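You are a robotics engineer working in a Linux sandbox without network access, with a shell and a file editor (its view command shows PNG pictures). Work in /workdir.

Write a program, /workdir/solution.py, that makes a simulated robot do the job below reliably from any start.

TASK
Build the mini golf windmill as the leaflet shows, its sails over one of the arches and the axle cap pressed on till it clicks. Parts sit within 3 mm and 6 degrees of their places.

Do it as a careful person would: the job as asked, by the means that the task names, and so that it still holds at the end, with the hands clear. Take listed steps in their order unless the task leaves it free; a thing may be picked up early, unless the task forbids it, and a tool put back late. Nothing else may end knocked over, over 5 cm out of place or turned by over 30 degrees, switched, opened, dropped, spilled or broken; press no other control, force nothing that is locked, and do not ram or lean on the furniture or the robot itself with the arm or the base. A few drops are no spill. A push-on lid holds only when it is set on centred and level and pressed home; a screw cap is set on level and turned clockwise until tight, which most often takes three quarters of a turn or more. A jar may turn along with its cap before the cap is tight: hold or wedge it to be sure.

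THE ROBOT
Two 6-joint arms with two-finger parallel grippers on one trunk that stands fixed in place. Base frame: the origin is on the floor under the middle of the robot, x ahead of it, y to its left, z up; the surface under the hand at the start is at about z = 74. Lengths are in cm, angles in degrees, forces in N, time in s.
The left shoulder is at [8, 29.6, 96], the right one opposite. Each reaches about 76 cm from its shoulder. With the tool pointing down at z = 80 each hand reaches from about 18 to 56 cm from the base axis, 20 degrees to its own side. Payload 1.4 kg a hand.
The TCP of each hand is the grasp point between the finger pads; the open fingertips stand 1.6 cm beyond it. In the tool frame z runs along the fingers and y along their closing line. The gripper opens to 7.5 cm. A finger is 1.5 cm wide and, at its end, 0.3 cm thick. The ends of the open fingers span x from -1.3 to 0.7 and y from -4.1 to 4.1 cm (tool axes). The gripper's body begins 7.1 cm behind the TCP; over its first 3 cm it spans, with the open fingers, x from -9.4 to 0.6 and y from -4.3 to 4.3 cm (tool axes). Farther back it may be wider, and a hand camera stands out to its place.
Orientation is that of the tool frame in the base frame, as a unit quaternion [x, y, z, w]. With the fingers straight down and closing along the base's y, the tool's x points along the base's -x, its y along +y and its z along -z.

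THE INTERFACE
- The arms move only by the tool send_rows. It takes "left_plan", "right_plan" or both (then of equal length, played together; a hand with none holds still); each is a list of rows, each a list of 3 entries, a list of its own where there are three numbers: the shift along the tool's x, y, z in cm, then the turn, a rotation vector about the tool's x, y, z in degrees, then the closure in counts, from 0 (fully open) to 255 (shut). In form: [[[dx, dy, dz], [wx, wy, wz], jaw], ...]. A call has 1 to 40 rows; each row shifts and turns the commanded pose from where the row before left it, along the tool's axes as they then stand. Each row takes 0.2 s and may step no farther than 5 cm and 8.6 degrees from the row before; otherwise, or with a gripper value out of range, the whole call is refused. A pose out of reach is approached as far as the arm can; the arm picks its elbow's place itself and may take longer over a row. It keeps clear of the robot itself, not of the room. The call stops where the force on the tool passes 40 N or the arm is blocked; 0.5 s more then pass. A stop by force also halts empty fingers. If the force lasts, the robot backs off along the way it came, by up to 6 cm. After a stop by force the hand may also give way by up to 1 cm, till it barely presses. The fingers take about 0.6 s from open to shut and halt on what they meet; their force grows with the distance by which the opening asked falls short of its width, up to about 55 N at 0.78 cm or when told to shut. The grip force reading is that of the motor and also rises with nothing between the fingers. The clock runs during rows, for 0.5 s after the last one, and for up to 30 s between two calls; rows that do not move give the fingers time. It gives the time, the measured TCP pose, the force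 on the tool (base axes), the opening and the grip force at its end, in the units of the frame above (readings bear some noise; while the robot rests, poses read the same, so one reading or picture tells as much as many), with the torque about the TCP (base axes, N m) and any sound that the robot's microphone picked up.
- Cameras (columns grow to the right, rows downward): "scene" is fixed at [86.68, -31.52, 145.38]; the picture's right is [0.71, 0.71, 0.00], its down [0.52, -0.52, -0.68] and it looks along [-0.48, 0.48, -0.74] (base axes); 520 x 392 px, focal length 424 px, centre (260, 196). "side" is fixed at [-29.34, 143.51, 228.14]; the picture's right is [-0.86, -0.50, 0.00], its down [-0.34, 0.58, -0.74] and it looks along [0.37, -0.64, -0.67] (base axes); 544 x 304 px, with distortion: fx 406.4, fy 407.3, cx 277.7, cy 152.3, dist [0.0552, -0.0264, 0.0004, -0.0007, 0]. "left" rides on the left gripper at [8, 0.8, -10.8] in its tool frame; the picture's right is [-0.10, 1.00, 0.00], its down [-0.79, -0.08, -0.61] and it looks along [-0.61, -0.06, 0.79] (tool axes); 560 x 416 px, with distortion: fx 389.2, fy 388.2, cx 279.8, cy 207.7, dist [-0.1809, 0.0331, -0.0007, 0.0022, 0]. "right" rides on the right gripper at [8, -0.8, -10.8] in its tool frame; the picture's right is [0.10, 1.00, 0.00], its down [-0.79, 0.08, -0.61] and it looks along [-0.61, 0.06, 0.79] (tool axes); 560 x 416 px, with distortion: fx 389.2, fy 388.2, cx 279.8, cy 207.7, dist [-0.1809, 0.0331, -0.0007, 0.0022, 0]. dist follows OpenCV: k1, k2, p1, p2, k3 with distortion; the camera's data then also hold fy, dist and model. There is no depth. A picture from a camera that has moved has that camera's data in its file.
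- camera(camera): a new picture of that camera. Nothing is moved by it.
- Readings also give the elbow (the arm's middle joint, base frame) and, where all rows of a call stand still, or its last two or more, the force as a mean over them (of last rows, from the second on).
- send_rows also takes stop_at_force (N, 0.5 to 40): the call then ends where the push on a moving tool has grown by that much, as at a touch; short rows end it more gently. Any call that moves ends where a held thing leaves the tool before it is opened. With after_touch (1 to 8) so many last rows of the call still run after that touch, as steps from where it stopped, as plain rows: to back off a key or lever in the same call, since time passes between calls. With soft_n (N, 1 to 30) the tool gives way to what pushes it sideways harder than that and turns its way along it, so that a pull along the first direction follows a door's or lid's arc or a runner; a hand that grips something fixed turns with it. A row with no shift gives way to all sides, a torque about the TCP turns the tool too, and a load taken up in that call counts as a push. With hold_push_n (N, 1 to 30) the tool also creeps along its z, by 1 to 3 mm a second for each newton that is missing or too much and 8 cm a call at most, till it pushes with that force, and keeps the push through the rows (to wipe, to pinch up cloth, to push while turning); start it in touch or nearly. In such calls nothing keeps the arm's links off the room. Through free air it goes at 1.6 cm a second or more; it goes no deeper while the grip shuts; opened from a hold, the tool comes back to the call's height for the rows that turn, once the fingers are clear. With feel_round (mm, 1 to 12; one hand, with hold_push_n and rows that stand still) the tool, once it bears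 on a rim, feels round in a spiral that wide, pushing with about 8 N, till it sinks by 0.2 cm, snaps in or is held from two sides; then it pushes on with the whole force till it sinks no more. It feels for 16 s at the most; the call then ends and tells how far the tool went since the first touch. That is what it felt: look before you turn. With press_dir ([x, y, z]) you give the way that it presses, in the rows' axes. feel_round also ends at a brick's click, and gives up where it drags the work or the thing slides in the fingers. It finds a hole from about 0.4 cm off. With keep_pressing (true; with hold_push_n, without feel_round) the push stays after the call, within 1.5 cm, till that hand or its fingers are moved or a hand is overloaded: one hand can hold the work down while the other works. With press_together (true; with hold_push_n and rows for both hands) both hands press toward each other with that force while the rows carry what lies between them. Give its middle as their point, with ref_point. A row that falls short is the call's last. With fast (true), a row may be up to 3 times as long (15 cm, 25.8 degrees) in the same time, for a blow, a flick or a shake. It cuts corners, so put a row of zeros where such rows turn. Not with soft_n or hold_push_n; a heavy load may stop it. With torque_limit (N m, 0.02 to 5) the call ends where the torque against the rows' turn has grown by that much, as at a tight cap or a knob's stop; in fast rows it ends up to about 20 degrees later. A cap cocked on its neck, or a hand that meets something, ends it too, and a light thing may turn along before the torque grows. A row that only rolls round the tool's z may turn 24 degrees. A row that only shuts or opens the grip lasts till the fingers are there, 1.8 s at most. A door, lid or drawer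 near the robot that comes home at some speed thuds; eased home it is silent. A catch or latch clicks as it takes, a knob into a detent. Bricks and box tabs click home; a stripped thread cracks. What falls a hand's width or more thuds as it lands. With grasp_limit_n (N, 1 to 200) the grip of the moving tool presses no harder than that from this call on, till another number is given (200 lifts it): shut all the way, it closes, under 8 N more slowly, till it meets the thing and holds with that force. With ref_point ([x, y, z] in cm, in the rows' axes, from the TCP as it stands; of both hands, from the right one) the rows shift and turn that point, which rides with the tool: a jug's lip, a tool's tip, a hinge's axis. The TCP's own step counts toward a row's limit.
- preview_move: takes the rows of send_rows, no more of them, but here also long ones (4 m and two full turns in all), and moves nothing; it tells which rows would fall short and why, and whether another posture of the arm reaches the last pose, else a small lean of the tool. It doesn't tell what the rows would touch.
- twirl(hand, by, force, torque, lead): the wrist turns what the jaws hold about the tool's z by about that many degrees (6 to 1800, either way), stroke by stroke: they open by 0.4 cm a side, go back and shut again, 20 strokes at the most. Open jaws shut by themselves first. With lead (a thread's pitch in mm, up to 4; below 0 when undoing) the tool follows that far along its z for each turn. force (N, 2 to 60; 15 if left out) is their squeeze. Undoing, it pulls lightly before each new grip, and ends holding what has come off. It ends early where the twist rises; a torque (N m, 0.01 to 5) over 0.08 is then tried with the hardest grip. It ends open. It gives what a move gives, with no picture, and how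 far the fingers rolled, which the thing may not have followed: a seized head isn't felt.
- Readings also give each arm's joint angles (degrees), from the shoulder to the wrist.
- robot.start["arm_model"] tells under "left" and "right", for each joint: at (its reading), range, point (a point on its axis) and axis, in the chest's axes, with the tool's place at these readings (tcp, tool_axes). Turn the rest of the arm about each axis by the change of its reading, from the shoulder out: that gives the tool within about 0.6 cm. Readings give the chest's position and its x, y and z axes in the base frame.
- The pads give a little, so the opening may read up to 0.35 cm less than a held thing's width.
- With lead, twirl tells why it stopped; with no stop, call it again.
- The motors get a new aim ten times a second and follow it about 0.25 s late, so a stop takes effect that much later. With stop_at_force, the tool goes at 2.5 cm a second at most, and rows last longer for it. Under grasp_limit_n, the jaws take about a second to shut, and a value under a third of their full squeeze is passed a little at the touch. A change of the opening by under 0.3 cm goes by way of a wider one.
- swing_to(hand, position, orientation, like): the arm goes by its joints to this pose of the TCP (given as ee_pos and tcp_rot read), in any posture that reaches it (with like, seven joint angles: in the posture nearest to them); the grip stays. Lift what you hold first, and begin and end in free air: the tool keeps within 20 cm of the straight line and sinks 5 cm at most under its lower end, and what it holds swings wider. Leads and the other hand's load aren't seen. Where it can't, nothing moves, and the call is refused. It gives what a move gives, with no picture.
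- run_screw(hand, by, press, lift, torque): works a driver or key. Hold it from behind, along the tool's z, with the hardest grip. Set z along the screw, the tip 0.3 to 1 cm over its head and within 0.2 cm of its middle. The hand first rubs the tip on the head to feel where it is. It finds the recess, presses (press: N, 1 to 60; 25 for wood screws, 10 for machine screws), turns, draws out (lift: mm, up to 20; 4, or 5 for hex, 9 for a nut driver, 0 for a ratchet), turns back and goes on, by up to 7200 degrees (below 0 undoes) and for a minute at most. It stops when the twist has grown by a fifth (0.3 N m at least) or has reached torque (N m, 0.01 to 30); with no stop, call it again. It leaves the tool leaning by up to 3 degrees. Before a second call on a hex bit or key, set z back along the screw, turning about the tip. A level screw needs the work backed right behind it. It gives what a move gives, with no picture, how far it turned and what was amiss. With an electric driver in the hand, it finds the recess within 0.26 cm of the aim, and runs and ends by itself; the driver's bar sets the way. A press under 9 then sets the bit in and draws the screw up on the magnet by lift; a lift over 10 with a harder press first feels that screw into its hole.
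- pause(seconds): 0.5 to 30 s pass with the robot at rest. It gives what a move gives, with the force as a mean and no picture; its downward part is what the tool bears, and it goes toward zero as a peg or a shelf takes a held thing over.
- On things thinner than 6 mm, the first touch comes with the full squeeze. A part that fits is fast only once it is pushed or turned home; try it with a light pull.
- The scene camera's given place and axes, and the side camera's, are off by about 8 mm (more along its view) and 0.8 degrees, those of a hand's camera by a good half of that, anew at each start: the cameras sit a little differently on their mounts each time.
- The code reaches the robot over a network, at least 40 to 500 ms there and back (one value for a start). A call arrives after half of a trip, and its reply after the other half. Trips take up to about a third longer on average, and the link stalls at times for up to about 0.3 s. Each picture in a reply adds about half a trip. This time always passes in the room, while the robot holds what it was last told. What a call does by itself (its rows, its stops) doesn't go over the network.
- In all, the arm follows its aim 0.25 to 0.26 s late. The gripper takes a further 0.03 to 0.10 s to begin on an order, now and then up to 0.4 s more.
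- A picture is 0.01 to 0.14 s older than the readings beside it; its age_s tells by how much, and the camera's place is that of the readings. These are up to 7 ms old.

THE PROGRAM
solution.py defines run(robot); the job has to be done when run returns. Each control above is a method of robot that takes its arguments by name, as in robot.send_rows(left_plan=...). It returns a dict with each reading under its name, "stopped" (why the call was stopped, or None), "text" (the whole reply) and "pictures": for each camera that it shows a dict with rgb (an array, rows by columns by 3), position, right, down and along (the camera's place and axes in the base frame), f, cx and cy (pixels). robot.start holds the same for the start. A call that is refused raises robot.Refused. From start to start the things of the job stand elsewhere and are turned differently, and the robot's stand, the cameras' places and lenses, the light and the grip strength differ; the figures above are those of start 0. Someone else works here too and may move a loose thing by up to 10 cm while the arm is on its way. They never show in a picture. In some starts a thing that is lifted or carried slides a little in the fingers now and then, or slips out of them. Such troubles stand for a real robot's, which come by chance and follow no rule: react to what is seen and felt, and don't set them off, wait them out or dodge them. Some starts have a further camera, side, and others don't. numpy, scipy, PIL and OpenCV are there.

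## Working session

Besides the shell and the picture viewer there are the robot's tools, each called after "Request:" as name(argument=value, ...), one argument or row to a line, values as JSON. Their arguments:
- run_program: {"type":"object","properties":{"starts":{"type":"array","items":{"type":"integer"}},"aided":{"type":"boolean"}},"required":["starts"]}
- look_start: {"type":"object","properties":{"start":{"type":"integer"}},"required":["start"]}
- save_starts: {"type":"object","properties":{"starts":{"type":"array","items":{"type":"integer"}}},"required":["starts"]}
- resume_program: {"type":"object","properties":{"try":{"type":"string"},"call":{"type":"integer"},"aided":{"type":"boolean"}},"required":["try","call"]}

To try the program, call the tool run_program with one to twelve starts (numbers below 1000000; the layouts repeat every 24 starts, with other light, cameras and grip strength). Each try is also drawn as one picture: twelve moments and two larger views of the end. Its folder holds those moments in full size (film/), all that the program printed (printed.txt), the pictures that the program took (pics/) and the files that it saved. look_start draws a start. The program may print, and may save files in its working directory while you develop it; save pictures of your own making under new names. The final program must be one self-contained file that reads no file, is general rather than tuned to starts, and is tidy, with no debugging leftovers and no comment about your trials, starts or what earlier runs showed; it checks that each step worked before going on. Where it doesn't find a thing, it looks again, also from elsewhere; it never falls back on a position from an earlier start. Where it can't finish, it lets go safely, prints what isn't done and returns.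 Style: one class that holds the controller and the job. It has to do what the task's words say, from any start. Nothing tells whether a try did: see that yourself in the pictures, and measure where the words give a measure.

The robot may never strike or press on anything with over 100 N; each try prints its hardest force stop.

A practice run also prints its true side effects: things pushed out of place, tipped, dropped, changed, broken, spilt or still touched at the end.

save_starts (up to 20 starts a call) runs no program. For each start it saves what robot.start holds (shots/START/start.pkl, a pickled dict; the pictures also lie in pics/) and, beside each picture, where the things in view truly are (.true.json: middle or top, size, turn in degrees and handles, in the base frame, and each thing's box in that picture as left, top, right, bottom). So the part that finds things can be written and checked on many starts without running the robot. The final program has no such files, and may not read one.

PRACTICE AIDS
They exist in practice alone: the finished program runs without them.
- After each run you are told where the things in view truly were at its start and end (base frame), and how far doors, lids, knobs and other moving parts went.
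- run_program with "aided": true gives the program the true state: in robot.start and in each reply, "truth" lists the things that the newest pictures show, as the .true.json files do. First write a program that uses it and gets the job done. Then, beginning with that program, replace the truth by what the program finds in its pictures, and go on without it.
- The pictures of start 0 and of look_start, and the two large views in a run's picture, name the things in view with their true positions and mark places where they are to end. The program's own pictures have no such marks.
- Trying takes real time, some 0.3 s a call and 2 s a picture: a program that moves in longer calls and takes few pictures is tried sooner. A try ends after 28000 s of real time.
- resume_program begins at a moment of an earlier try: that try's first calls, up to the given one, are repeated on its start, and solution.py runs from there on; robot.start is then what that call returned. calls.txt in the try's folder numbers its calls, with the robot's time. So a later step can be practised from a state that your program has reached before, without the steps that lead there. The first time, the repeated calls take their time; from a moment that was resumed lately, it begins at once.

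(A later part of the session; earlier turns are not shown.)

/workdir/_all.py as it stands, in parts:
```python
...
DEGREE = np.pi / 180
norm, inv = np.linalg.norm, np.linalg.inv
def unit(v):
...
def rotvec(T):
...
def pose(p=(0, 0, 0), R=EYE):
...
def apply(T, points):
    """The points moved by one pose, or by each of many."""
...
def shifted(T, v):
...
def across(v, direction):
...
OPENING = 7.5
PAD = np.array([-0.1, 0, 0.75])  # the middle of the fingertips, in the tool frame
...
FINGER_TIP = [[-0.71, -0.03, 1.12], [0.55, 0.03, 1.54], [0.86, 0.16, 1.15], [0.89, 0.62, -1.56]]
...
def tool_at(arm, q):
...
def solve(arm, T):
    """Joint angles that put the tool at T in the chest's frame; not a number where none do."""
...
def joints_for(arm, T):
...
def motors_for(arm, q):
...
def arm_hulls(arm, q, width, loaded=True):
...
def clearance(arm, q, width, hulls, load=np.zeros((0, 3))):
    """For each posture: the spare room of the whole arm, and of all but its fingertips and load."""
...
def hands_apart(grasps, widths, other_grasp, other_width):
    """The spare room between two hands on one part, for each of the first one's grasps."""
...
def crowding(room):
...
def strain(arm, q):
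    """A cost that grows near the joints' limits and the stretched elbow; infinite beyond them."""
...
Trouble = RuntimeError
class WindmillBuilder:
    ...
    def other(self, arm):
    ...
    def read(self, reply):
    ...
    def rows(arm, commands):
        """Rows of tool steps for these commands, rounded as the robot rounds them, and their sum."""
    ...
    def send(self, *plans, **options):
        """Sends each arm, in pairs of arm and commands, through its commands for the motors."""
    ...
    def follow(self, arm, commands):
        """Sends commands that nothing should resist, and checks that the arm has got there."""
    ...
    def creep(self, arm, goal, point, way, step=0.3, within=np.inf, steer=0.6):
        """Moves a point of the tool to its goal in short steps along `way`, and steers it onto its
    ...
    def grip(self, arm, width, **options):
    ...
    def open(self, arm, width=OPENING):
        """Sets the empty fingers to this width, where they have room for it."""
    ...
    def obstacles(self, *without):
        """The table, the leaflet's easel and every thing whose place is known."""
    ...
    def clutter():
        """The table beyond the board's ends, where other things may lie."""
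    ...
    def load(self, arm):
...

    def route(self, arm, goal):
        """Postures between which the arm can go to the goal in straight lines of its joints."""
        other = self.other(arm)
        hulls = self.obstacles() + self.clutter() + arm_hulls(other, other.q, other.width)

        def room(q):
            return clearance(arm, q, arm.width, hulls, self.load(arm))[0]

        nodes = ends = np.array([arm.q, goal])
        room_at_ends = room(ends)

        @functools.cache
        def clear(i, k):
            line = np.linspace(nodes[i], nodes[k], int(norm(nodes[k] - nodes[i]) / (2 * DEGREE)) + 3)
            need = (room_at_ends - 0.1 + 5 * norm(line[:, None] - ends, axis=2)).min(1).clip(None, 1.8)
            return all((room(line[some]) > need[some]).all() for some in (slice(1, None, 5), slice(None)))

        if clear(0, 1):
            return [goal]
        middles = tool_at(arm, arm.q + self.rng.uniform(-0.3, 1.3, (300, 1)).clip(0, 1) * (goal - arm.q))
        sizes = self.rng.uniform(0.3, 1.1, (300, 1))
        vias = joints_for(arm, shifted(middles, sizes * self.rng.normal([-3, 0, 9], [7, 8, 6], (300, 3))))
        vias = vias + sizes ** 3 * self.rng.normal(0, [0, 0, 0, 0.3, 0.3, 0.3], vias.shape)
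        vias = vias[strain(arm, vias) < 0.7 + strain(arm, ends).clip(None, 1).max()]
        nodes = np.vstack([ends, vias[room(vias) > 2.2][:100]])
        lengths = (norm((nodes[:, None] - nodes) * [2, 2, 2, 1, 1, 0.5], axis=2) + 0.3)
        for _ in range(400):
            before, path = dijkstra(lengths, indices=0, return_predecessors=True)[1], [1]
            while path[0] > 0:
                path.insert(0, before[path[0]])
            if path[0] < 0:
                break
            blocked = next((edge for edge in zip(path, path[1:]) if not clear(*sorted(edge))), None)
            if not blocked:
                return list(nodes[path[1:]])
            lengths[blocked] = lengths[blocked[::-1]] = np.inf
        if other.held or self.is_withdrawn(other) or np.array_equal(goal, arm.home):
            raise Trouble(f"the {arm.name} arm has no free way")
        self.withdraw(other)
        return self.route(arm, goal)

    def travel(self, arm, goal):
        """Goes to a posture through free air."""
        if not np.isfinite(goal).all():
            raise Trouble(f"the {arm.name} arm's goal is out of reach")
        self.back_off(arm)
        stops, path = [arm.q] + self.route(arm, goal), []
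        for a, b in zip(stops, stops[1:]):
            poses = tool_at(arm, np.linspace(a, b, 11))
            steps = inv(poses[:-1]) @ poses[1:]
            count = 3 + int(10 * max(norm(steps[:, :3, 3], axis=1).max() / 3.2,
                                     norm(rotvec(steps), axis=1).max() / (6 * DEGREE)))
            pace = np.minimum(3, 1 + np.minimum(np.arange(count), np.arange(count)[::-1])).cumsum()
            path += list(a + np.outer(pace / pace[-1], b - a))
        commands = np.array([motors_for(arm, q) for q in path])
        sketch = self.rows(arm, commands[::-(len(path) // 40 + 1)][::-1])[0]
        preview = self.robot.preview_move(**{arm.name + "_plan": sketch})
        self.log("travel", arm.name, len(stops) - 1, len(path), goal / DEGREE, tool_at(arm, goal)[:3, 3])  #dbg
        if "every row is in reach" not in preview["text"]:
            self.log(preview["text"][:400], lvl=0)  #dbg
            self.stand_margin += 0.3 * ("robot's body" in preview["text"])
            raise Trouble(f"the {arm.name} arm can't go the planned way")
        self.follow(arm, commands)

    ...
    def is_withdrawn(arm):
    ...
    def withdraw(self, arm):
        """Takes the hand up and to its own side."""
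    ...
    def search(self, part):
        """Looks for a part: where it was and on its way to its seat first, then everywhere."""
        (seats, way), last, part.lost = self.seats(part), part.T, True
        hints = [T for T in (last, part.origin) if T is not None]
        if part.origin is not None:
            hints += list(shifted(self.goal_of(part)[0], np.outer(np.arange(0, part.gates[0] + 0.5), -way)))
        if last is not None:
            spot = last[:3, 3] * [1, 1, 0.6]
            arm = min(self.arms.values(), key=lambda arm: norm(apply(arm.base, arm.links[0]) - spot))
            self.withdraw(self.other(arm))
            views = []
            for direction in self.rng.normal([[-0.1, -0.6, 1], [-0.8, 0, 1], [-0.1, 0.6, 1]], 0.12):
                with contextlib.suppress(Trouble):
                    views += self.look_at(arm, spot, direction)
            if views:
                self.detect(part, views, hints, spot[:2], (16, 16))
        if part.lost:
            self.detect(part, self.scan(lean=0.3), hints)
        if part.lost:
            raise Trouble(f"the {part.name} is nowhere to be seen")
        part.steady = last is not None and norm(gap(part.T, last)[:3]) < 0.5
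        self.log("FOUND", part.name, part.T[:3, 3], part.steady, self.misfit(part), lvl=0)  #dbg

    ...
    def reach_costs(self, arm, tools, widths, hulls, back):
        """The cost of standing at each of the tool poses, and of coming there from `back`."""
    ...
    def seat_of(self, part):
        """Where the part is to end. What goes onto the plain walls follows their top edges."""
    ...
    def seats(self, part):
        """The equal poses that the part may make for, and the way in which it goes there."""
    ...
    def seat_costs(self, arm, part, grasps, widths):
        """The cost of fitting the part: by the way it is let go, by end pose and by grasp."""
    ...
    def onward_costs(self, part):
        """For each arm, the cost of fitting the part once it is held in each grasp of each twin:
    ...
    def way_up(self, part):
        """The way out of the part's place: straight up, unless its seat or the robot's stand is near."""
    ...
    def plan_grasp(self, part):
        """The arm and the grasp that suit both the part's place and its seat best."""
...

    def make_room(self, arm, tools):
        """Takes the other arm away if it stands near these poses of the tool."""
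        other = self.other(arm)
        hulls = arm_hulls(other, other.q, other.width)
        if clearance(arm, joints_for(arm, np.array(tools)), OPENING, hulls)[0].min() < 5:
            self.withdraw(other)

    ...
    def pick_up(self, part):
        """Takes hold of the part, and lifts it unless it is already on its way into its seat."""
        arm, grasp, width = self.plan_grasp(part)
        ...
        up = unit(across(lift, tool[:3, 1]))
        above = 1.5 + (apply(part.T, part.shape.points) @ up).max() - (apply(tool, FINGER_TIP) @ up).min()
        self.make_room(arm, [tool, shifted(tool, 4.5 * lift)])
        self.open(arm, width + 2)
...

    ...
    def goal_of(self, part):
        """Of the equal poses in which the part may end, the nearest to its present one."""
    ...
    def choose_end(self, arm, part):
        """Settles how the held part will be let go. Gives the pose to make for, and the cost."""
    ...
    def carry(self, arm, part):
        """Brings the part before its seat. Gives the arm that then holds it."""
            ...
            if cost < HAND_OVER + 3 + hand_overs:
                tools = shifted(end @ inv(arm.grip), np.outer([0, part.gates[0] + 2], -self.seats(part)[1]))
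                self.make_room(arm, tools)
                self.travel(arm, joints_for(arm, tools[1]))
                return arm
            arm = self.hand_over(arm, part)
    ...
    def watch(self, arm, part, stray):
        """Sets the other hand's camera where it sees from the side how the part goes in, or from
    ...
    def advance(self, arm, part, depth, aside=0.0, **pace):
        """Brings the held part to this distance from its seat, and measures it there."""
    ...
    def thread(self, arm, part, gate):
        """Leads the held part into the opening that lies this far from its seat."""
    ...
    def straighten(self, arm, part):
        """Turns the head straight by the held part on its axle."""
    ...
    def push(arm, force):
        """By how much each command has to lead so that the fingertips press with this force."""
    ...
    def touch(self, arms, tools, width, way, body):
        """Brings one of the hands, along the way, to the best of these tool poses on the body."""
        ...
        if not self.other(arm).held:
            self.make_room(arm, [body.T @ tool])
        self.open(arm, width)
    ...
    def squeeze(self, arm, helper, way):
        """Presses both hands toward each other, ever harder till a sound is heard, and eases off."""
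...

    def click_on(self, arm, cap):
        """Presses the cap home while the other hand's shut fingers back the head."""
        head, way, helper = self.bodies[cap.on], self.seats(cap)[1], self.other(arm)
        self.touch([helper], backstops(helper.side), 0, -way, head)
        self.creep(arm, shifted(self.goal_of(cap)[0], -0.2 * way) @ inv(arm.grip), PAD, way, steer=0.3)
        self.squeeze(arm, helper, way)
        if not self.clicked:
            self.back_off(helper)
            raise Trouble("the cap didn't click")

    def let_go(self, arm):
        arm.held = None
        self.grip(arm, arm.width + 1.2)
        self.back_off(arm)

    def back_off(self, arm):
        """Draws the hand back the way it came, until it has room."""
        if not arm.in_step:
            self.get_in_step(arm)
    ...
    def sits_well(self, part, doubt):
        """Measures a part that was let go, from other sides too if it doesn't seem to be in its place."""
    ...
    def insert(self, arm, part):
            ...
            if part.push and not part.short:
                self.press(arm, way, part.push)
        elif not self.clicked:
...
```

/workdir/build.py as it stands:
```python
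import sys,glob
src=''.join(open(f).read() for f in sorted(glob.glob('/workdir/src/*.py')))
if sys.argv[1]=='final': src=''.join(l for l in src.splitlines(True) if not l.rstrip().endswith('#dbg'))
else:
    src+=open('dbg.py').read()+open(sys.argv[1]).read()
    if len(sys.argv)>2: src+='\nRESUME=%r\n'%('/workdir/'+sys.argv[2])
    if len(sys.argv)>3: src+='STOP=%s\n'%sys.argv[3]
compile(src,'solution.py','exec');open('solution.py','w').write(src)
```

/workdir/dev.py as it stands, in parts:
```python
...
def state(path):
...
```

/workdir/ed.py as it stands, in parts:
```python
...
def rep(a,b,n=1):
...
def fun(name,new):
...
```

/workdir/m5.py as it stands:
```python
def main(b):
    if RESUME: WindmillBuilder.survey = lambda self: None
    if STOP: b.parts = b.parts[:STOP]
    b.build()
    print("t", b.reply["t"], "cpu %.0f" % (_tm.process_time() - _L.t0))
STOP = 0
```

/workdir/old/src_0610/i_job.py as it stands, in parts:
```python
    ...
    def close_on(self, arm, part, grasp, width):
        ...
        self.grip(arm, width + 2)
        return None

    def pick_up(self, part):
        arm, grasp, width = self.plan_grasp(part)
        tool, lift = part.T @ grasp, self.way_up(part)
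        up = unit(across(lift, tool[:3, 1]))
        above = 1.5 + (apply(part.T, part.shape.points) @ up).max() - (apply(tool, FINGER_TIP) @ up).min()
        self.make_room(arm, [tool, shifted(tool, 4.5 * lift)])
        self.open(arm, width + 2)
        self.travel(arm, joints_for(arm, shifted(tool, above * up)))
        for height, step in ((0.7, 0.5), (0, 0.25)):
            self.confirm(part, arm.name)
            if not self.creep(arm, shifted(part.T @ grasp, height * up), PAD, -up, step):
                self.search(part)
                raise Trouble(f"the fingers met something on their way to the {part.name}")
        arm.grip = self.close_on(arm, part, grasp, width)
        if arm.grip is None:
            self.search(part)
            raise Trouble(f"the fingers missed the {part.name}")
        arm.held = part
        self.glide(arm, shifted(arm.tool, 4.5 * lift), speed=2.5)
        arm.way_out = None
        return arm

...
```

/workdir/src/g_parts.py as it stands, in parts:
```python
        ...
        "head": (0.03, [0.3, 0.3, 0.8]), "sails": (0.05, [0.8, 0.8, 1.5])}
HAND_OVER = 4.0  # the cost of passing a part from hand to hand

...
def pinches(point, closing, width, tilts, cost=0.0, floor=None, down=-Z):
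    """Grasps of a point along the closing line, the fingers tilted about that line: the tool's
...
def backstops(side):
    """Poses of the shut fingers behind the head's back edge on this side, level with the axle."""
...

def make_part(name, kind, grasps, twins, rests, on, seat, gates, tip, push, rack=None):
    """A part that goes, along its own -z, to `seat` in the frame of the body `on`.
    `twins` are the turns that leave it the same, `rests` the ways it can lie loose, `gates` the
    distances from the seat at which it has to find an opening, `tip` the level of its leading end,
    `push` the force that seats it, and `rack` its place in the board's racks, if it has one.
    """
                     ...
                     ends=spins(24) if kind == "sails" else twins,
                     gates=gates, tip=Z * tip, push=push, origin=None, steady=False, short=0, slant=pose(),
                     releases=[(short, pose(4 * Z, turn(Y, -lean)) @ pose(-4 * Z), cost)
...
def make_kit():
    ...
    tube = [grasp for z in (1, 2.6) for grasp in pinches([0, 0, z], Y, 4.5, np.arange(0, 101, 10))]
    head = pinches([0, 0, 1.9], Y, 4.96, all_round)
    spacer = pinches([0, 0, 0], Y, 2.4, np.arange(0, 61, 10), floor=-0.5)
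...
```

```bash
cd /workdir && cat dev.py | head -60; cat t3.py; cat t17.py
```

```text
import pickle,glob,time,sys,os
_s=''.join(open(f).read() for f in sorted(glob.glob('/workdir/src/*.py')));open('/workdir/_all.py','w').write(_s);exec(compile(_s,'/workdir/_all.py','exec'))
from mont import grid,pic
from show import load,truth,getb
np.set_printoptions(precision=2,suppress=True,linewidth=170)
def rgb_of(v): return np.clip(v.level**2-20,0,255)
def draw(v,bodies,sc=2,crop=None,others=(),gain=1.,pad=12):
    im=cv2.resize(np.clip(rgb_of(v)[...,::-1]*gain,0,255).astype(np.uint8),None,fx=sc,fy=sc,interpolation=cv2.INTER_CUBIC)
    e=find_edges(v,list(bodies),others,3); a,s=match(e.offset,e.strength,np.zeros(len(e.points)),1.5)
    for p,k in zip(e.pixels,s):
        cv2.circle(im,tuple((((p+.5)*sc-.5)*16).astype(int)),14 if sc>1.2 else 8,(0,255,0) if k>.15 else (255,0,255),-1,cv2.LINE_AA,4)
    if isinstance(crop,str):
        if len(e.pixels): lo=np.maximum(e.pixels.min(0)-pad,0);hi=e.pixels.max(0)+pad; crop=[*lo,*hi]
        else: crop=None
    if crop is not None: c=np.maximum(np.array(crop)*sc,0).astype(int); im=im[c[1]:c[3],c[0]:c[2]]
    return im[::-1,::-1].copy() if v.size[0]==560 else im
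def around(v,p,r):
    c=project(v,np.array(p,float));k=r*v.focal[0]/norm(p-v.T[:3,3]);return [*(c-k),*(c+k)],k
def zoom(v,bodies,p,r,size=400,**kw):
    cr,k=around(v,np.array(p,float),r);im=draw(v,bodies,min(size/2/k,8),cr,**kw)
    return im if im.size else np.zeros((10,10,3),np.uint8)
def rectify(v,o,u,w,ur,wr,res=40):
    a=np.arange(ur[0],ur[1],1/res);b=np.arange(wr[1],wr[0],-1/res)
    P=np.array(o,float)+a[None,:,None]*u+b[:,None,None]*w
    im=np.clip(sample(rgb_of(v),project(v,P))*1.4,0,255).astype(np.uint8)[...,::-1].copy()
    for i in range(int(np.ceil(ur[0])),int(ur[1])+1):
        for j in range(int(np.ceil(wr[0])),int(wr[1])+1):
            cv2.circle(im,(round((i-ur[0])*res),round((wr[1]-j)*res)),3 if i==0 and j==0 else 1,(255,255,0),-1)
    return im
def dg(d): return np.r_[d[:3],np.degrees(d[3:])]
exec(open('/workdir/dbg.py').read())
class Still:
    Refused=ValueError
    def __init__(s,st): s.start=st
    def camera(s,camera): return s.start
class Replay:
    Refused=ValueError
    def __init__(s,rec): s.rec=rec;s.start=rec[0][2];s.i=0
    def __getattr__(s,k):
        def f(**kw):
            s.i+=1;_L.n=s.i;r=s.rec[s.i];assert r[0]==k,(s.i,r[0],k)
            if isinstance(r[2],str): raise s.Refused(r[2])
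            return r[2]
        return f
def rundir(r): return sorted(glob.glob('/workdir/runs/%s'%r))[-1]
def loadrun(r): return pickle.load(open(rundir(r)+'/rec.pkl','rb'))
KIND={p.name:p.kind for p in make_kit()};KIND['board']='board'
def getview(R,call):
    c,name,T,cov,scr,B,cast=[v for v in R[1] if v[0]==call][-1]
    v=make_view(name,R[0][call][2]['pictures'][name],cast);v.T,v.cov,v.screens,v.call=T,cov,list(scr.astype(float)),call
    return v,[make_body(k,KIND[k],T) for k,T in B.items()]
def state(path):
    b=WindmillBuilder.__new__(WindmillBuilder);_restore(b,glob.glob('/workdir/runs/'+path)[0]);return b
exec(open('dev.py').read())
out=[]
WindmillBuilder.log=lambda s,*a,**k:out.append(a)
def ideal(n):
    b=WindmillBuilder(Still(load(n)));T=truth(n);O=getb(T)[1]+[0,0,74]
    for a in b.arms.values(): a.base=shifted(a.base,-O);set_motors(a,a.motors)
    b.stand.T=pose(-O)
    for t in T:
        for nm,k,dz,dy in[('mill deck','deck',1.4,90),('sail cross','sails',.9,45),('tower tube','tube',0,0),('cork spacer','spacer',0,0),('yellow axle cap','cap',.62,0)]:
            if t['name']==nm: b.bodies[k].T=pose(t['centre']-O-Z*dz,turn(Z,t['yaw']+dy)@turn(Y,90*(t['tilt']>80)))
    for p in b.bodies.values(): p.lost=p.T is None
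    return b
if __name__=='__main__':
  for n in (map(int,sys.argv[1:]) if sys.argv[1:] else range(24)):
    b=ideal(n);t=time.time();row=[]
    for p in b.parts:
        out.clear()
        if p.T is None: row.append('   none   ')
        else:
            try:
                a,g,w=b.plan_grasp(p);c=min(float(o[3].split()[0]) for o in out);row.append('%s%3.0f %4.1f '%(a.name[0],np.degrees(np.arccos(-g[2,2]*(1 if len(p.twins)<40 or g[2,2]<0 else -1))),c))
            except Trouble: row.append(' FAIL     ')
        p.T=b.seats(p)[0][0]
    print('%2d'%n,getb(truth(n))[1][:2].round(),'%.0fs'%(time.time()-t),*row)
  print([len(p.grasps) for p in b.parts])
exec(open('dev.py').read())
self=b=state('023_start48/state_trouble_191.pkl');giver=b.arms['left'];part=giver.held
seats,way=b.seats(part)
for a in b.arms.values():
  for lean,short in ((3,2.3),(5,2.6),(7,2.8)):
    S=seats[0]@pose(Z*(short+4),turn(Y,-lean))@pose(-4*Z)@part.twins
    d=self.reach_costs(a, S[:, None] @ part.grasps, part.widths + 1.2,self.obstacles(part), -way * (9.5 - short))
    c=d.min(0)+part.costs
    print(a.name,lean,np.isfinite(c).sum())
    for i in np.argsort(c)[:4]:
        print('   %.2f'%c[i],apply(part.grasps[i],PAD),part.grasps[i][1:3,2],(joints_for(a,shifted(S[d[:,i].argmin()],Z*7)@part.grasps[i])/DEGREE).round())
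```

```bash
cd /workdir && cat > t19.py <<'EOF'
exec(open('dev.py').read())
self=b=state('026_start84/state_trouble_562.pkl');part=b.bodies['head']
for a in b.arms.values():
    print(a.name,a.limits/DEGREE,a.errors[0]/DEGREE)
    seat=b.seat_of(part)
    pick=self.reach_costs(a, shifted(part.T, 0.15 * Z) @ part.grasps, part.widths + 2, self.obstacles(part),4.5 * self.way_up(part))
    sc=self.seat_costs(a,part,part.grasps,part.widths)[0,0]
    for i,g in enumerate(part.grasps):
        if g[2,2]<-.6 and g[0,0]<0: print(g[:3,2],'%.2f %.2f'%(pick[i],sc[i]),(joints_for(a,part.T@g)/DEGREE).round(),(joints_for(a,shifted(seat,4*Z)@g)/DEGREE).round())
EOF
python3 t19.py
```

```text
left [[-173.  -88.    2.  -88.  -88. -118.]
 [ 148.  118.  175.   88.   88.  118.]] [ 0.59  0.41  0.46 -2.61 -2.45  0.02]
[ 0.77  0.   -0.64] inf 0.02 [-60.  10. 156. -15. -41. -50.] [-38.   2. 110.  27. -28. -28.]
[ 0.64  0.   -0.77] inf 0.02 [-54.   9. 151.  -4. -31. -48.] [-35.   8.  99.  41. -22. -30.]
[ 0.5   0.   -0.87] inf 0.03 [-48.  10. 144.   7. -22. -46.] [-33.  15.  86.  54. -16. -30.]
[ 0.34  0.   -0.94] inf 0.14 [-44.  13. 137.  16. -13. -43.] [-30.  24.  72.  68. -10. -30.]
[ 0.17  0.   -0.98] 0.07 inf [-39.  19. 129.  26.  -6. -40.] [-28.  35.  55.  83.  -4. -29.]
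[ 0.  0. -1.] 0.34 inf [-36.  25. 120.  36.   1. -37.] [-26.  51.  28. 102.   0. -27.]
[-0.17  0.   -0.98] inf inf [-33.  33. 111.  45.   6. -33.] [-24.  nan  nan  nan   5. -25.]
[-0.34  0.   -0.94] inf inf [-30.  41. 102.  56.  11. -30.] [-23.  nan  nan  nan   8. -23.]
[-0.5   0.   -0.87] inf inf [-29.  50.  92.  66.  15. -26.] [-22.  nan  nan  nan  11. -20.]
[-0.64  0.   -0.77] inf inf [-27.  59.  81.  77.  18. -22.] [-21.  nan  nan  nan  14. -17.]
[-0.77  0.   -0.64] inf inf [-26.  69.  70.  89.  21. -18.] [-21.  nan  nan  nan  16. -14.]
right [[-148.  -88.    2.  -88.  -88. -118.]
 [ 173.  118.  175.   88.   88.  118.]] [ 0.78  0.75 -0.07  0.92 -1.38  5.22]
[ 0.77  0.   -0.64] inf 0.11 [78. 42. 97. 26. 47. 71.] [60. 35. 62. 51. 40. 48.]
[ 0.64  0.   -0.77] inf 0.31 [75. 42. 94. 31. 37. 69.] [57. 44. 44. 68. 31. 49.]
[ 0.5   0.   -0.87] inf inf [71. 43. 89. 37. 27. 67.] [54. nan nan nan 23. 50.]
[ 0.34  0.   -0.94] inf inf [67. 45. 83. 43. 17. 65.] [52. nan nan nan 14. 49.]
[ 0.17  0.   -0.98] 0.10 inf [64. 49. 76. 51.  8. 62.] [49. nan nan nan  6. 48.]
[ 0.  0. -1.] 0.39 inf [61. 55. 67. 59. -1. 59.] [47. nan nan nan -1. 46.]
[-0.17  0.   -0.98] inf inf [58. 62. 55. 69. -9. 56.] [45. nan nan nan -8. 43.]
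[-0.34  0.   -0.94] inf inf [ 55.  73.  38.  82. -17.  52.] [ 43.  nan  nan  nan -14.  40.]
[-0.5   0.   -0.87] inf inf [ 53.  nan  nan  nan -24.  47.] [ 41.  nan  nan  nan -20.  36.]
[-0.64  0.   -0.77] inf inf [ 51.  nan  nan  nan -30.  42.] [ 40.  nan  nan  nan -25.  31.]
[-0.77  0.   -0.64] inf inf [ 50.  nan  nan  nan -36.  36.] [ 39.  nan  nan  nan -29.  26.]
```

```bash
cd /workdir && cat > t20.py <<'EOF'
exec(open('dev.py').read())
self=b=state(sys.argv[1]);giver=[a for a in b.arms.values() if a.held][0];part=giver.held
t0=time.time()
taker, grasps = self.other(giver), (part.twins[:, None] @ part.grasps).reshape(-1, 4, 4)
widths = np.tile(part.widths, len(part.twins))
cost = self.onward_costs(part)[taker.name].ravel()
print(giver.name,'onward',np.isfinite(cost).sum(),len(cost),np.sort(cost)[:5])
cost += crowding(hands_apart(grasps, widths, inv(giver.grip), giver.width))
print('apart',np.isfinite(cost).sum(),np.sort(cost)[:5])
some = np.argsort(cost + self.rng.random(len(cost)))[:150]
turns = Rotation.random(3000, random_state=self.rng).as_matrix()
offers = solve(giver, pose(self.rng.normal([38, 0, 2], [4, 7, 4], (3000, 3)), turns))
offers = offers[strain(giver, offers) < 0.4];print('offers',len(offers))
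offers = offers[clearance(giver, offers, OPENING, self.obstacles(), self.load(giver))[0] > 4];print('clear',len(offers))
tools = (tool_at(giver, offers) @ giver.grip)[:, None] @ grasps[some]
q = joints_for(taker, np.array([tools, tools @ pose(-5 * Z)]))
total = cost[some] + strain(taker, q).sum(0) + strain(giver, offers)[:, None]
print('total',np.isfinite(total).sum(),np.sort(total,axis=None)[:5],time.time()-t0)
for i, k in list(zip(*np.unravel_index(np.argsort(total, axis=None)[:8], total.shape))):
    hulls = self.obstacles() + arm_hulls(giver, offers[i], giver.width)
    print(offers[i]/DEGREE,q[0,i,k]/DEGREE,clearance(taker, q[:, i, k], widths[some[k]] + 2, hulls))
EOF
ls runs/026_start73/*.pkl | xargs -n1 basename | tr '\n' ' '; for s in first_plain_wall second_arched_wall deck tube spacer sails cap; do echo == $s; python3 t20.py 026_start88/state_$s.pkl 2>&1 | cut -c1-200 | head -7; done
```

```text
rec.pkl state_cap.pkl state_cap_done.pkl state_deck.pkl state_deck_done.pkl state_first_arched_wall.pkl state_first_arched_wall_done.pkl state_first_plain_wall.pkl state_first_plain_wall_done.pkl state_head.pkl state_head_done.pkl state_sails.pkl state_sails_again.pkl state_sails_done.pkl state_second_arched_wall_again.pkl state_second_arched_wall_done.pkl state_second_plain_wall.pkl state_second_plain_wall_done.pkl state_spacer.pkl state_spacer_again.pkl state_spacer_done.pkl state_trouble_284.pkl state_trouble_621.pkl state_trouble_630.pkl state_trouble_639.pkl state_tube.pkl state_tube_done.pkl == first_plain_wall
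left onward 403 576 [0.31 0.31 0.31 0.31 0.38]
apart 167 [1.   1.11 1.13 1.52 1.61]
offers 290
clear 0
total 0 [] 0.8376572132110596
== second_arched_wall
left onward 774 1344 [1.15 1.15 1.16 1.16 1.16]
apart 231 [1.57 1.58 1.68 1.7  1.71]
offers 287
clear 0
total 0 [] 2.6270360946655273
== deck
right onward 172 568 [0.2 0.2 0.2 0.2 0.2]
apart 0 [inf inf inf inf inf]
offers 303
clear 0
total 0 [] 0.8914341926574707
== tube
left onward 1645 2112 [0.33 0.33 0.33 0.33 0.33]
apart 1014 [0.36 0.36 0.37 0.37 0.37]
offers 292
clear 0
total 0 [] 3.062039375305176
== spacer
right onward 626 672 [0.22 0.22 0.22 0.22 0.22]
apart 48 [0.84 0.84 0.84 0.84 0.86]
offers 300
clear 0
total 0 [] 1.0718705654144287
== sails
right onward 80 80 [0.11 0.11 0.11 0.11 0.11]
apart 0 [inf inf inf inf inf]
offers 310
clear 0
total 0 [] 0.19556641578674316
== cap
right onward 240 240 [0.07 0.07 0.07 0.07 0.07]
apart 0 [inf inf inf inf inf]
offers 325
clear 0
total 0 [] 0.29892969131469727
```

```bash
cd /workdir && cat > slides.py <<'EOF'
import re,glob,sys,numpy as np
for f in sorted(sum((glob.glob('runs/%s/log.txt'%a) for a in sys.argv[1:]),[])):
    out=[]
    for l in open(f):
        m=re.search(r'(\d+) +\d+ measure (.*?) [\d.]+/\d+ [\d.]+/\d+ \[(.*?)\] slid \[(.*?)\]',l)
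        if m:
            d=np.array(m[4].split(),float)
            if np.linalg.norm(d[:3])>.25 or np.linalg.norm(d[3:])>4: out.append('%s %s %.2f/%.0f'%(m[1],m[2],np.linalg.norm(d[:3]),np.linalg.norm(d[3:])))
    print(f[5:-8],' | '.join(out))
EOF
python3 slides.py '01[4-9]*' '02*'
```

```text
014_start5 
015_start1 
015_start12 
015_start14 
015_start3 
015_start8 
015_start9 
016_start14 
017_start0 
017_start1 
017_start11 
017_start14 
017_start4 
017_start7 
018_start1 
019_start1 
020_start1 
021_start1 
022_start12 
023_start48 75 first plain wall 0.42/1 | 135 second plain wall 0.34/3
023_start49 138 second plain wall 0.25/0 | 198 first arched wall 0.29/1 | 300 second arched wall 0.30/1 | 520 head 0.30/1 | 584 spacer 0.64/1
023_start52 216 first arched wall 0.31/0 | 223 first arched wall 0.29/0 | 312 second arched wall 0.31/1 | 759 sails 0.56/8 | 951 cap 0.35/6
023_start55 74 first plain wall 0.36/1 | 151 second plain wall 0.35/0 | 230 first arched wall 0.33/1 | 674 sails 0.24/10
023_start59 804 sails 0.21/5 | 992 cap 0.30/1 | 1002 cap 0.37/1 | 1028 cap 0.28/1 | 1031 cap 0.36/2
023_start62 
024_start48 
025_start48 27 first arched wall 0.58/4 | 35 first arched wall 0.57/1 | 39 first arched wall 0.56/2 | 74 first arched wall 0.25/2 | 79 first arched wall 0.65/2 | 247 deck 0.25/3 | 389 head 0.34/0 | 463 spacer 0.30/0 | 520 sails 0.13/9
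026_start73 74 first plain wall 0.53/1 | 135 second plain wall 0.28/1 | 576 spacer 0.57/1 | 827 cap 0.25/1
026_start76 74 first plain wall 0.27/1 | 140 second plain wall 0.38/0 | 675 sails 0.30/8
026_start79 146 second plain wall 0.43/1 | 217 first arched wall 0.32/1 | 598 spacer 0.53/0 | 761 cap 0.02/5 | 765 cap 0.27/4 | 774 cap 0.28/6 | 849 cap 0.11/5
026_start83 138 second plain wall 0.27/1 | 309 second arched wall 0.62/1 | 653 sails 0.11/4
026_start84 317 second arched wall 0.28/0 | 323 second arched wall 0.28/0 | 703 spacer 0.42/0 | 767 sails 0.13/9
026_start88 74 first plain wall 0.40/0 | 138 second plain wall 0.26/0 | 646 sails 0.27/13 | 716 cap 0.17/4
027_start76 
```

```bash
cd /workdir && ls runs/026_start73 | grep -v pkl; for r in runs/026* runs/023*; do echo $r $(grep -E "confirm (deck|tube|spacer|sails|cap)" $r/log.txt | sed -E 's/.*confirm (\w+) [^ ]+ \[ *([-0-9.]+) +([-0-9.]+).*/\1 \2 \3/' | awk '!s[$1]++{printf "%s(%.1f,%.1f) ",$1,$2,$3}'); done
```

```text
calls.txt
film
film.png
log.txt
pics
printed.txt
solution.py
runs/026_start73 deck(9.0,-19.5) tube(-7.6,8.7) spacer(-6.9,-6.7) sails(-6.5,-19.0) cap(-14.8,6.8)
runs/026_start76 deck(9.1,-19.5) tube(-8.5,9.6) spacer(-15.5,-6.1) sails(-6.5,-19.0) cap(-14.6,15.2)
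runs/026_start79 deck(9.0,-19.5) tube(-12.0,-4.8) spacer(-5.2,-5.5) sails(-6.5,-19.0) cap(-17.5,-23.8)
runs/026_start83 deck(9.0,-19.5) tube(13.2,34.9) spacer(-11.1,30.6) sails(-6.5,-19.0) cap(-11.2,9.3)
runs/026_start84 deck(9.0,-19.6) tube(-10.7,8.8) spacer(-16.8,8.1) sails(-6.5,-19.0) cap(-13.8,-4.0)
runs/026_start88 deck(9.0,-19.5) tube(-11.1,10.5) spacer(-8.4,-7.2) sails(-11.4,-20.2) cap(-17.9,-7.3)
runs/023_start48
runs/023_start49 deck(9.0,-19.5) tube(-7.6,8.7) spacer(-6.9,-6.8) sails(-6.5,-19.0) cap(-14.8,6.8)
runs/023_start52 deck(9.0,-19.5) tube(-8.5,9.6) spacer(-15.5,-6.1) sails(-6.5,-19.0) cap(-14.5,15.2)
runs/023_start55 deck(9.0,-19.5) tube(-12.0,-4.8) spacer(-5.2,-5.4) sails(-6.5,-19.0) cap(-17.5,-23.7)
runs/023_start59 deck(9.1,-19.5) tube(13.1,34.9) spacer(-11.1,30.6) sails(-6.5,-19.0) cap(-11.2,9.3)
runs/023_start62 deck(9.0,-19.5) tube(-8.5,9.5) spacer(-18.6,2.0) sails(-6.5,-19.0) cap(-17.7,8.6)
```

```bash
cd /workdir && cat > t21.py <<'EOF'
exec(open('dev.py').read())
for st in ('648','663','692','695'):
    self=b=state('026_start84/state_trouble_%s.pkl'%st);part=b.bodies['spacer'];arm=b.arms['left']
    if arm.held:
        end,c=b.choose_end(arm,part);goal=joints_for(arm,shifted(end@inv(arm.grip),-6.6*X))
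    else:
        arm, grasp, width = self.plan_grasp(part)
        tool, lift = part.T @ grasp, self.way_up(part)
        up = unit(across(lift, tool[:3, 1]))
        above = 1.5 + (apply(part.T, part.shape.points) @ up).max() - (apply(tool, FINGER_TIP) @ up).min()
        goal=joints_for(arm, shifted(tool, above * up))
    other=b.other(arm);hulls = self.obstacles() + self.clutter() + arm_hulls(other, other.q, other.width)
    ends=np.array([arm.q,goal]);print(st,ends/DEGREE,arm.width)
    r=np.array([clearance(arm,ends,arm.width,[h],b.load(arm))[0] for h in hulls])
    for e in (0,1): print([(i,round(r[i,e],2)) for i in np.argsort(r[:,e])[:4]])
    ok=0;t=time.time()
    for k in range(6):
        try: p=b.route(arm,goal);ok+=1
        except Trouble: pass
    print('ok',ok,(time.time()-t)/6)
EOF
python3 t21.py
```

```text
648 [[-28.04  33.44  56.88  80.11  -5.24 -28.99]
 [-29.55  31.08 124.69  45.41   8.99 -17.8 ]] 4.4
[(np.int64(26), np.float64(0.68)), (np.int64(0), np.float64(3.1)), (np.int64(2), np.float64(3.1)), (np.int64(1), np.float64(3.1))]
[(np.int64(26), np.float64(1.1)), (np.int64(25), np.float64(1.17)), (np.int64(27), np.float64(1.45)), (np.int64(28), np.float64(1.54))]
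ok 0 0.30818037192026776
663 [[-31.38  -3.93 127.07  70.42   6.47  38.2 ]
 [-30.42  30.56 125.01  45.08   7.85 -19.29]] 4.4
[(np.int64(0), np.float64(3.1)), (np.int64(1), np.float64(3.1)), (np.int64(2), np.float64(3.1)), (np.int64(3), np.float64(3.1))]
[(np.int64(25), np.float64(1.11)), (np.int64(27), np.float64(1.19)), (np.int64(26), np.float64(1.19)), (np.int64(28), np.float64(1.49))]
ok 0 0.635195811589559
692 [[-24.81  27.76 128.15  42.36  10.08 -29.32]
 [-63.88  -7.49 139.09   7.27 -62.57 -29.03]] 2.28
[(np.int64(26), np.float64(1.74)), (np.int64(22), np.float64(2.13)), (np.int64(2), np.float64(2.26)), (np.int64(13), np.float64(2.4))]
[(np.int64(27), np.float64(2.1)), (np.int64(0), np.float64(3.1)), (np.int64(2), np.float64(3.1)), (np.int64(1), np.float64(3.1))]
ok 3 0.27564386526743573
695 [[-24.78  27.75 128.1   42.43  10.06 -29.28]
 [-63.88  -7.49 139.09   7.27 -62.57 -29.03]] 2.28
[(np.int64(26), np.float64(1.73)), (np.int64(2), np.float64(1.97)), (np.int64(22), np.float64(2.11)), (np.int64(13), np.float64(2.38))]
[(np.int64(27), np.float64(2.1)), (np.int64(2), np.float64(3.08)), (np.int64(1), np.float64(3.1)), (np.int64(0), np.float64(3.1))]
ok 4 0.26598870754241943
```

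```bash
cd /workdir && cat > e2.py <<'EOF'
from ed import *
fun('insert','''
    def push_home(self, arm, part):
        """Lowers the threaded part into its seat, presses it down and lets it go."""
        if self.advance(arm, part, part.short, step=0.3, steer=0.3)[0] > part.gates[-1] - 0.3:
            raise Trouble(f"the {part.name} hasn't gone in")
        goal, way = self.goal_of(part)
        if not part.short:
            self.press(arm, way)
        self.let_go(arm)
        if part.short:
            part.T = shifted(goal, -way * part.short / 2)

    def slide_on(self, arm, part):
        """Hangs the threaded part on the axle and pushes it along loose, so that it can't jam."""
        depth = part.gates[0] - 1.2
        if self.misfit(part)[0] > depth and self.advance(arm, part, depth, 0.05 * Z, steer=0.3)[0] > depth + 0.3:
            raise Trouble(f"the {part.name} hasn't gone onto the axle")
        self.straighten(arm, part)
        (goal, way), tips = self.goal_of(part), apply(arm.tool, FINGER_TIP * (X + Z))
        back = goal[:3, 3] - way * part.shape.points[:, 2].max()
        tool = shifted(arm.tool, back - tips[(tips @ way).argmax()])
        arm.held = None
        self.grip(arm, arm.width + 1.2)
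        self.creep(arm, shifted(tool, -way * (self.misfit(part)[0] + 0.6)), PAD, -way, within=0.1)
        self.grip(arm, 1.5)
        self.creep(arm, shifted(tool, 0.1 * way), PAD, way, steer=0.4)
        part.T = goal
        self.back_off(arm)

    def insert(self, arm, part):
        """Fits the held part and lets it go. True if it then sits in its place."""
        arm = self.carry(arm, part)
        misfit = self.watch(arm, part, stray=self.setbacks > 0)
        for gate in part.gates:
            if (misfit > [gate - 0.3, 0.3, 3]).any() and not self.clicked:
                self.thread(arm, part, gate)
        finish = self.click_on if part.kind == "cap" else self.slide_on if part.on == "head" else self.push_home
        finish(arm, part)
        return self.sits_well(part, 0.2 + part.short / 2)
''')
fun('click_on','''
    def click_on(self, arm, cap):
        """Presses the cap home while the other hand's shut fingers back the head, and lets it go."""
        head, helper = self.bodies[cap.on], self.other(arm)
        if not self.clicked:
            self.straighten(arm, cap)
            way = self.seats(cap)[1]
            self.touch([helper], backstops(helper.side), 0, -way, head)
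            self.creep(arm, shifted(self.goal_of(cap)[0], -0.2 * way) @ inv(arm.grip), PAD, way, steer=0.3)
            self.squeeze(arm, helper, way)
            self.back_off(helper)
            if not self.clicked:
                raise Trouble("the cap didn't click")
            self.watch(arm, cap, stray=False)
        self.straighten(arm, cap)
        self.let_go(arm)
        cap.T = self.goal_of(cap)[0]
''')
fun('press','''
    def press(self, arm, way):
        """Presses for a moment."""
        self.send(arm, arm.command + np.outer([0.5, 1, 1, 1, 0.5, 0], self.push(arm, way * SEATING_FORCE)))
''')
rep("self.press(arm, way, part.push)","self.press(arm, way)")
rep("HAND_OVER = 4.0","SEATING_FORCE = 6  # N\nHAND_OVER = 4.0")
rep("gates, tip, push, rack=None","gates, tip, rack=None")
rep('''the level of its leading end,
    `push` the force that seats it, and `rack`''','''the level of its leading end,
    and `rack`''')
rep(" push=push,","")
s=open('src/g_parts.py').read()
import re
s=re.sub(r'(\], -?[\d.]+), [60](, rack|\))',r'\1\2',s);open('src/g_parts.py','w').write(s)
rep("head = pinches([0, 0, 1.9], Y, 4.96, all_round)","head = pinches([0, 0, 1.9], Y, 4.96, np.arange(-180, 180, 3))")
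rep("self.load(giver))[0] > 4]","self.load(giver))[0] > 3]")
fun('make_room','')
rep("self.make_room(arm, [tool, shifted(tool, 4.5 * lift)])","self.withdraw(self.other(arm))")
rep('''                tools = shifted(end @ inv(arm.grip), np.outer([0, part.gates[0] + 2], -self.seats(part)[1]))
                self.make_room(arm, tools)
                self.travel(arm, joints_for(arm, tools[1]))
''','''                tool = shifted(end @ inv(arm.grip), -self.seats(part)[1] * (part.gates[0] + 2))
                self.withdraw(self.other(arm))
                self.travel(arm, joints_for(arm, tool))
''')
rep("self.make_room(arm, [body.T @ tool])","self.withdraw(self.other(arm))")
rep('''    def route(self, arm, goal):
        """Postures between which the arm can go to the goal in straight lines of its joints."""''','''    def route(self, arm, goal, margin):
        """Postures between which the arm can go to the goal in straight lines of its joints, with
        this margin on its way. None if there are none."""''')
rep(".min(1).clip(None, 1.8)",".min(1).clip(None, margin)")
rep("            return [goal]\n","            return ends\n")
rep("vias[room(vias) > 2.2]","vias[room(vias) > margin + 0.4]")
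rep("return list(nodes[path[1:]])","return nodes[path]")
rep('''        if other.held or self.is_withdrawn(other) or np.array_equal(goal, arm.home):
            raise Trouble(f"the {arm.name} arm has no free way")
        self.withdraw(other)
        return self.route(arm, goal)
''','''        return None

    @staticmethod
    def paced(arm, stops):
        """Commands for the motors that lead through these postures, slowing down at each."""
        path = []
        for a, b in zip(stops, stops[1:]):
            poses = tool_at(arm, np.linspace(a, b, 11))
            steps = inv(poses[:-1]) @ poses[1:]
            count = 3 + int(10 * max(norm(steps[:, :3, 3], axis=1).max() / 3.2,
                                     norm(rotvec(steps), axis=1).max() / (6 * DEGREE)))
            pace = np.minimum(3, 1 + np.minimum(np.arange(count), np.arange(count)[::-1])).cumsum()
            path += list(a + np.outer(pace / pace[-1], b - a))
        return np.array([motors_for(arm, q) for q in path])

    def is_allowed(self, arm, commands):
        """Asks the robot whether the arm can follow these commands."""
        sketch = self.rows(arm, commands[::-(len(commands) // 40 + 1)][::-1])[0]
        preview = self.robot.preview_move(**{arm.name + "_plan": sketch})["text"]
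        self.stand_margin += 0.3 * ("robot's body" in preview)
        if "every row is in reach" not in preview: self.log("PREVIEW", preview[:400])  #dbg
        return "every row is in reach" in preview
''')
fun('travel','''
    def travel(self, arm, goal):
        """Goes to a posture through free air. An idle other arm makes way if need be."""
        if not np.isfinite(goal).all():
            raise Trouble(f"the {arm.name} arm's goal is out of reach")
        self.back_off(arm)
        for margin in (1.8, 1.8, 1.8, 1.2, 1.2, 1.2, 0.7, 0.7):
            stops = self.route(arm, goal, margin)
            if stops is not None and self.is_allowed(arm, commands := self.paced(arm, stops)):
                self.log("travel", arm.name, margin, len(stops) - 1, len(commands), goal / DEGREE, tool_at(arm, goal)[:3, 3])  #dbg
                return self.follow(arm, commands)
            if not self.other(arm).held and goal is not arm.home:
                self.withdraw(self.other(arm))
        raise Trouble(f"the {arm.name} arm has no free way")
''')
EOF
python3 e2.py && tail -24 src/g_parts.py && sed -i 's/try: p=b.route(arm,goal);ok+=1/try: ok+=b.route(arm,goal,float(sys.argv[1])) is not None/; s/;print(st,ends.*//; /for e in (0,1)/d' t21.py && python3 t21.py 1.2;  python3 t21.py .7; python3 -V
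```

```text
        make_body("base", "base", pose(BASE_ON_BOARD), rests=[EYE], round=False, done=True),
        make_part("first plain wall", "plain wall", plain, spins(2), [on_side], "base",
                  pose(-Y * WALL_Y), [1.1], -1.1, rack=(8, 17, 2.2)),
        make_part("second plain wall", "plain wall", plain, spins(2), [on_side], "base",
                  pose(Y * WALL_Y), [1.1], -1.1, rack=(8, 23, 2.2)),
        make_part("first arched wall", "arched wall", arched, spins(2), [turn(Y, 90)], "base",
                  pose(X * ARCH_X), [7.5, 3.75], 0, rack=(-4.5, 20, 1)),
        make_part("second arched wall", "arched wall", arched, spins(2), [turn(Y, 90)], "base",
                  pose(-X * ARCH_X), [7.5, 3.75], 0, rack=(-10.5, 20, 1)),
        make_part("deck", "deck", deck, spins(2), [EYE], "base",
                  pose(Z * WALL_HEIGHT), [1.2], 0),
        make_part("tube", "tube", tube, either_end, [EYE, on_side], "deck",
                  pose(Z * 5.1), [2.2], -4.5),
        make_part("head", "head", head, spins(1), [on_side, on_side.T], "tube",
                  pose(Z * 4.5), [2.0], -2.0, rack=(-7.5, 1.5, 3.1)),
        make_part("spacer", "spacer", spacer, either_end, [EYE, on_side], "head",
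                  on_axle(0.8), [4.6], -0.8),
        make_part("sails", "sails", sails, spins(4), [EYE, upside_down], "head",
                  on_axle(1.6), [3.0], 0),
        make_part("cap", "cap", cap, spins(24), [EYE, on_side], "head",
                  on_axle(3.6), [1.0], 0),
    ]


ok 0 0.493286927541097
ok 0 0.5742344856262207
ok 6 0.17305592695871988
ok 6 0.16286230087280273
ok 5 0.5206823348999023
ok 6 0.274328072865804
ok 6 0.07373217741648357
ok 6 0.10719084739685059
Python 3.13.15
```

```bash
cd /workdir && python3 build.py m5.py
```

```text
(no output)
```

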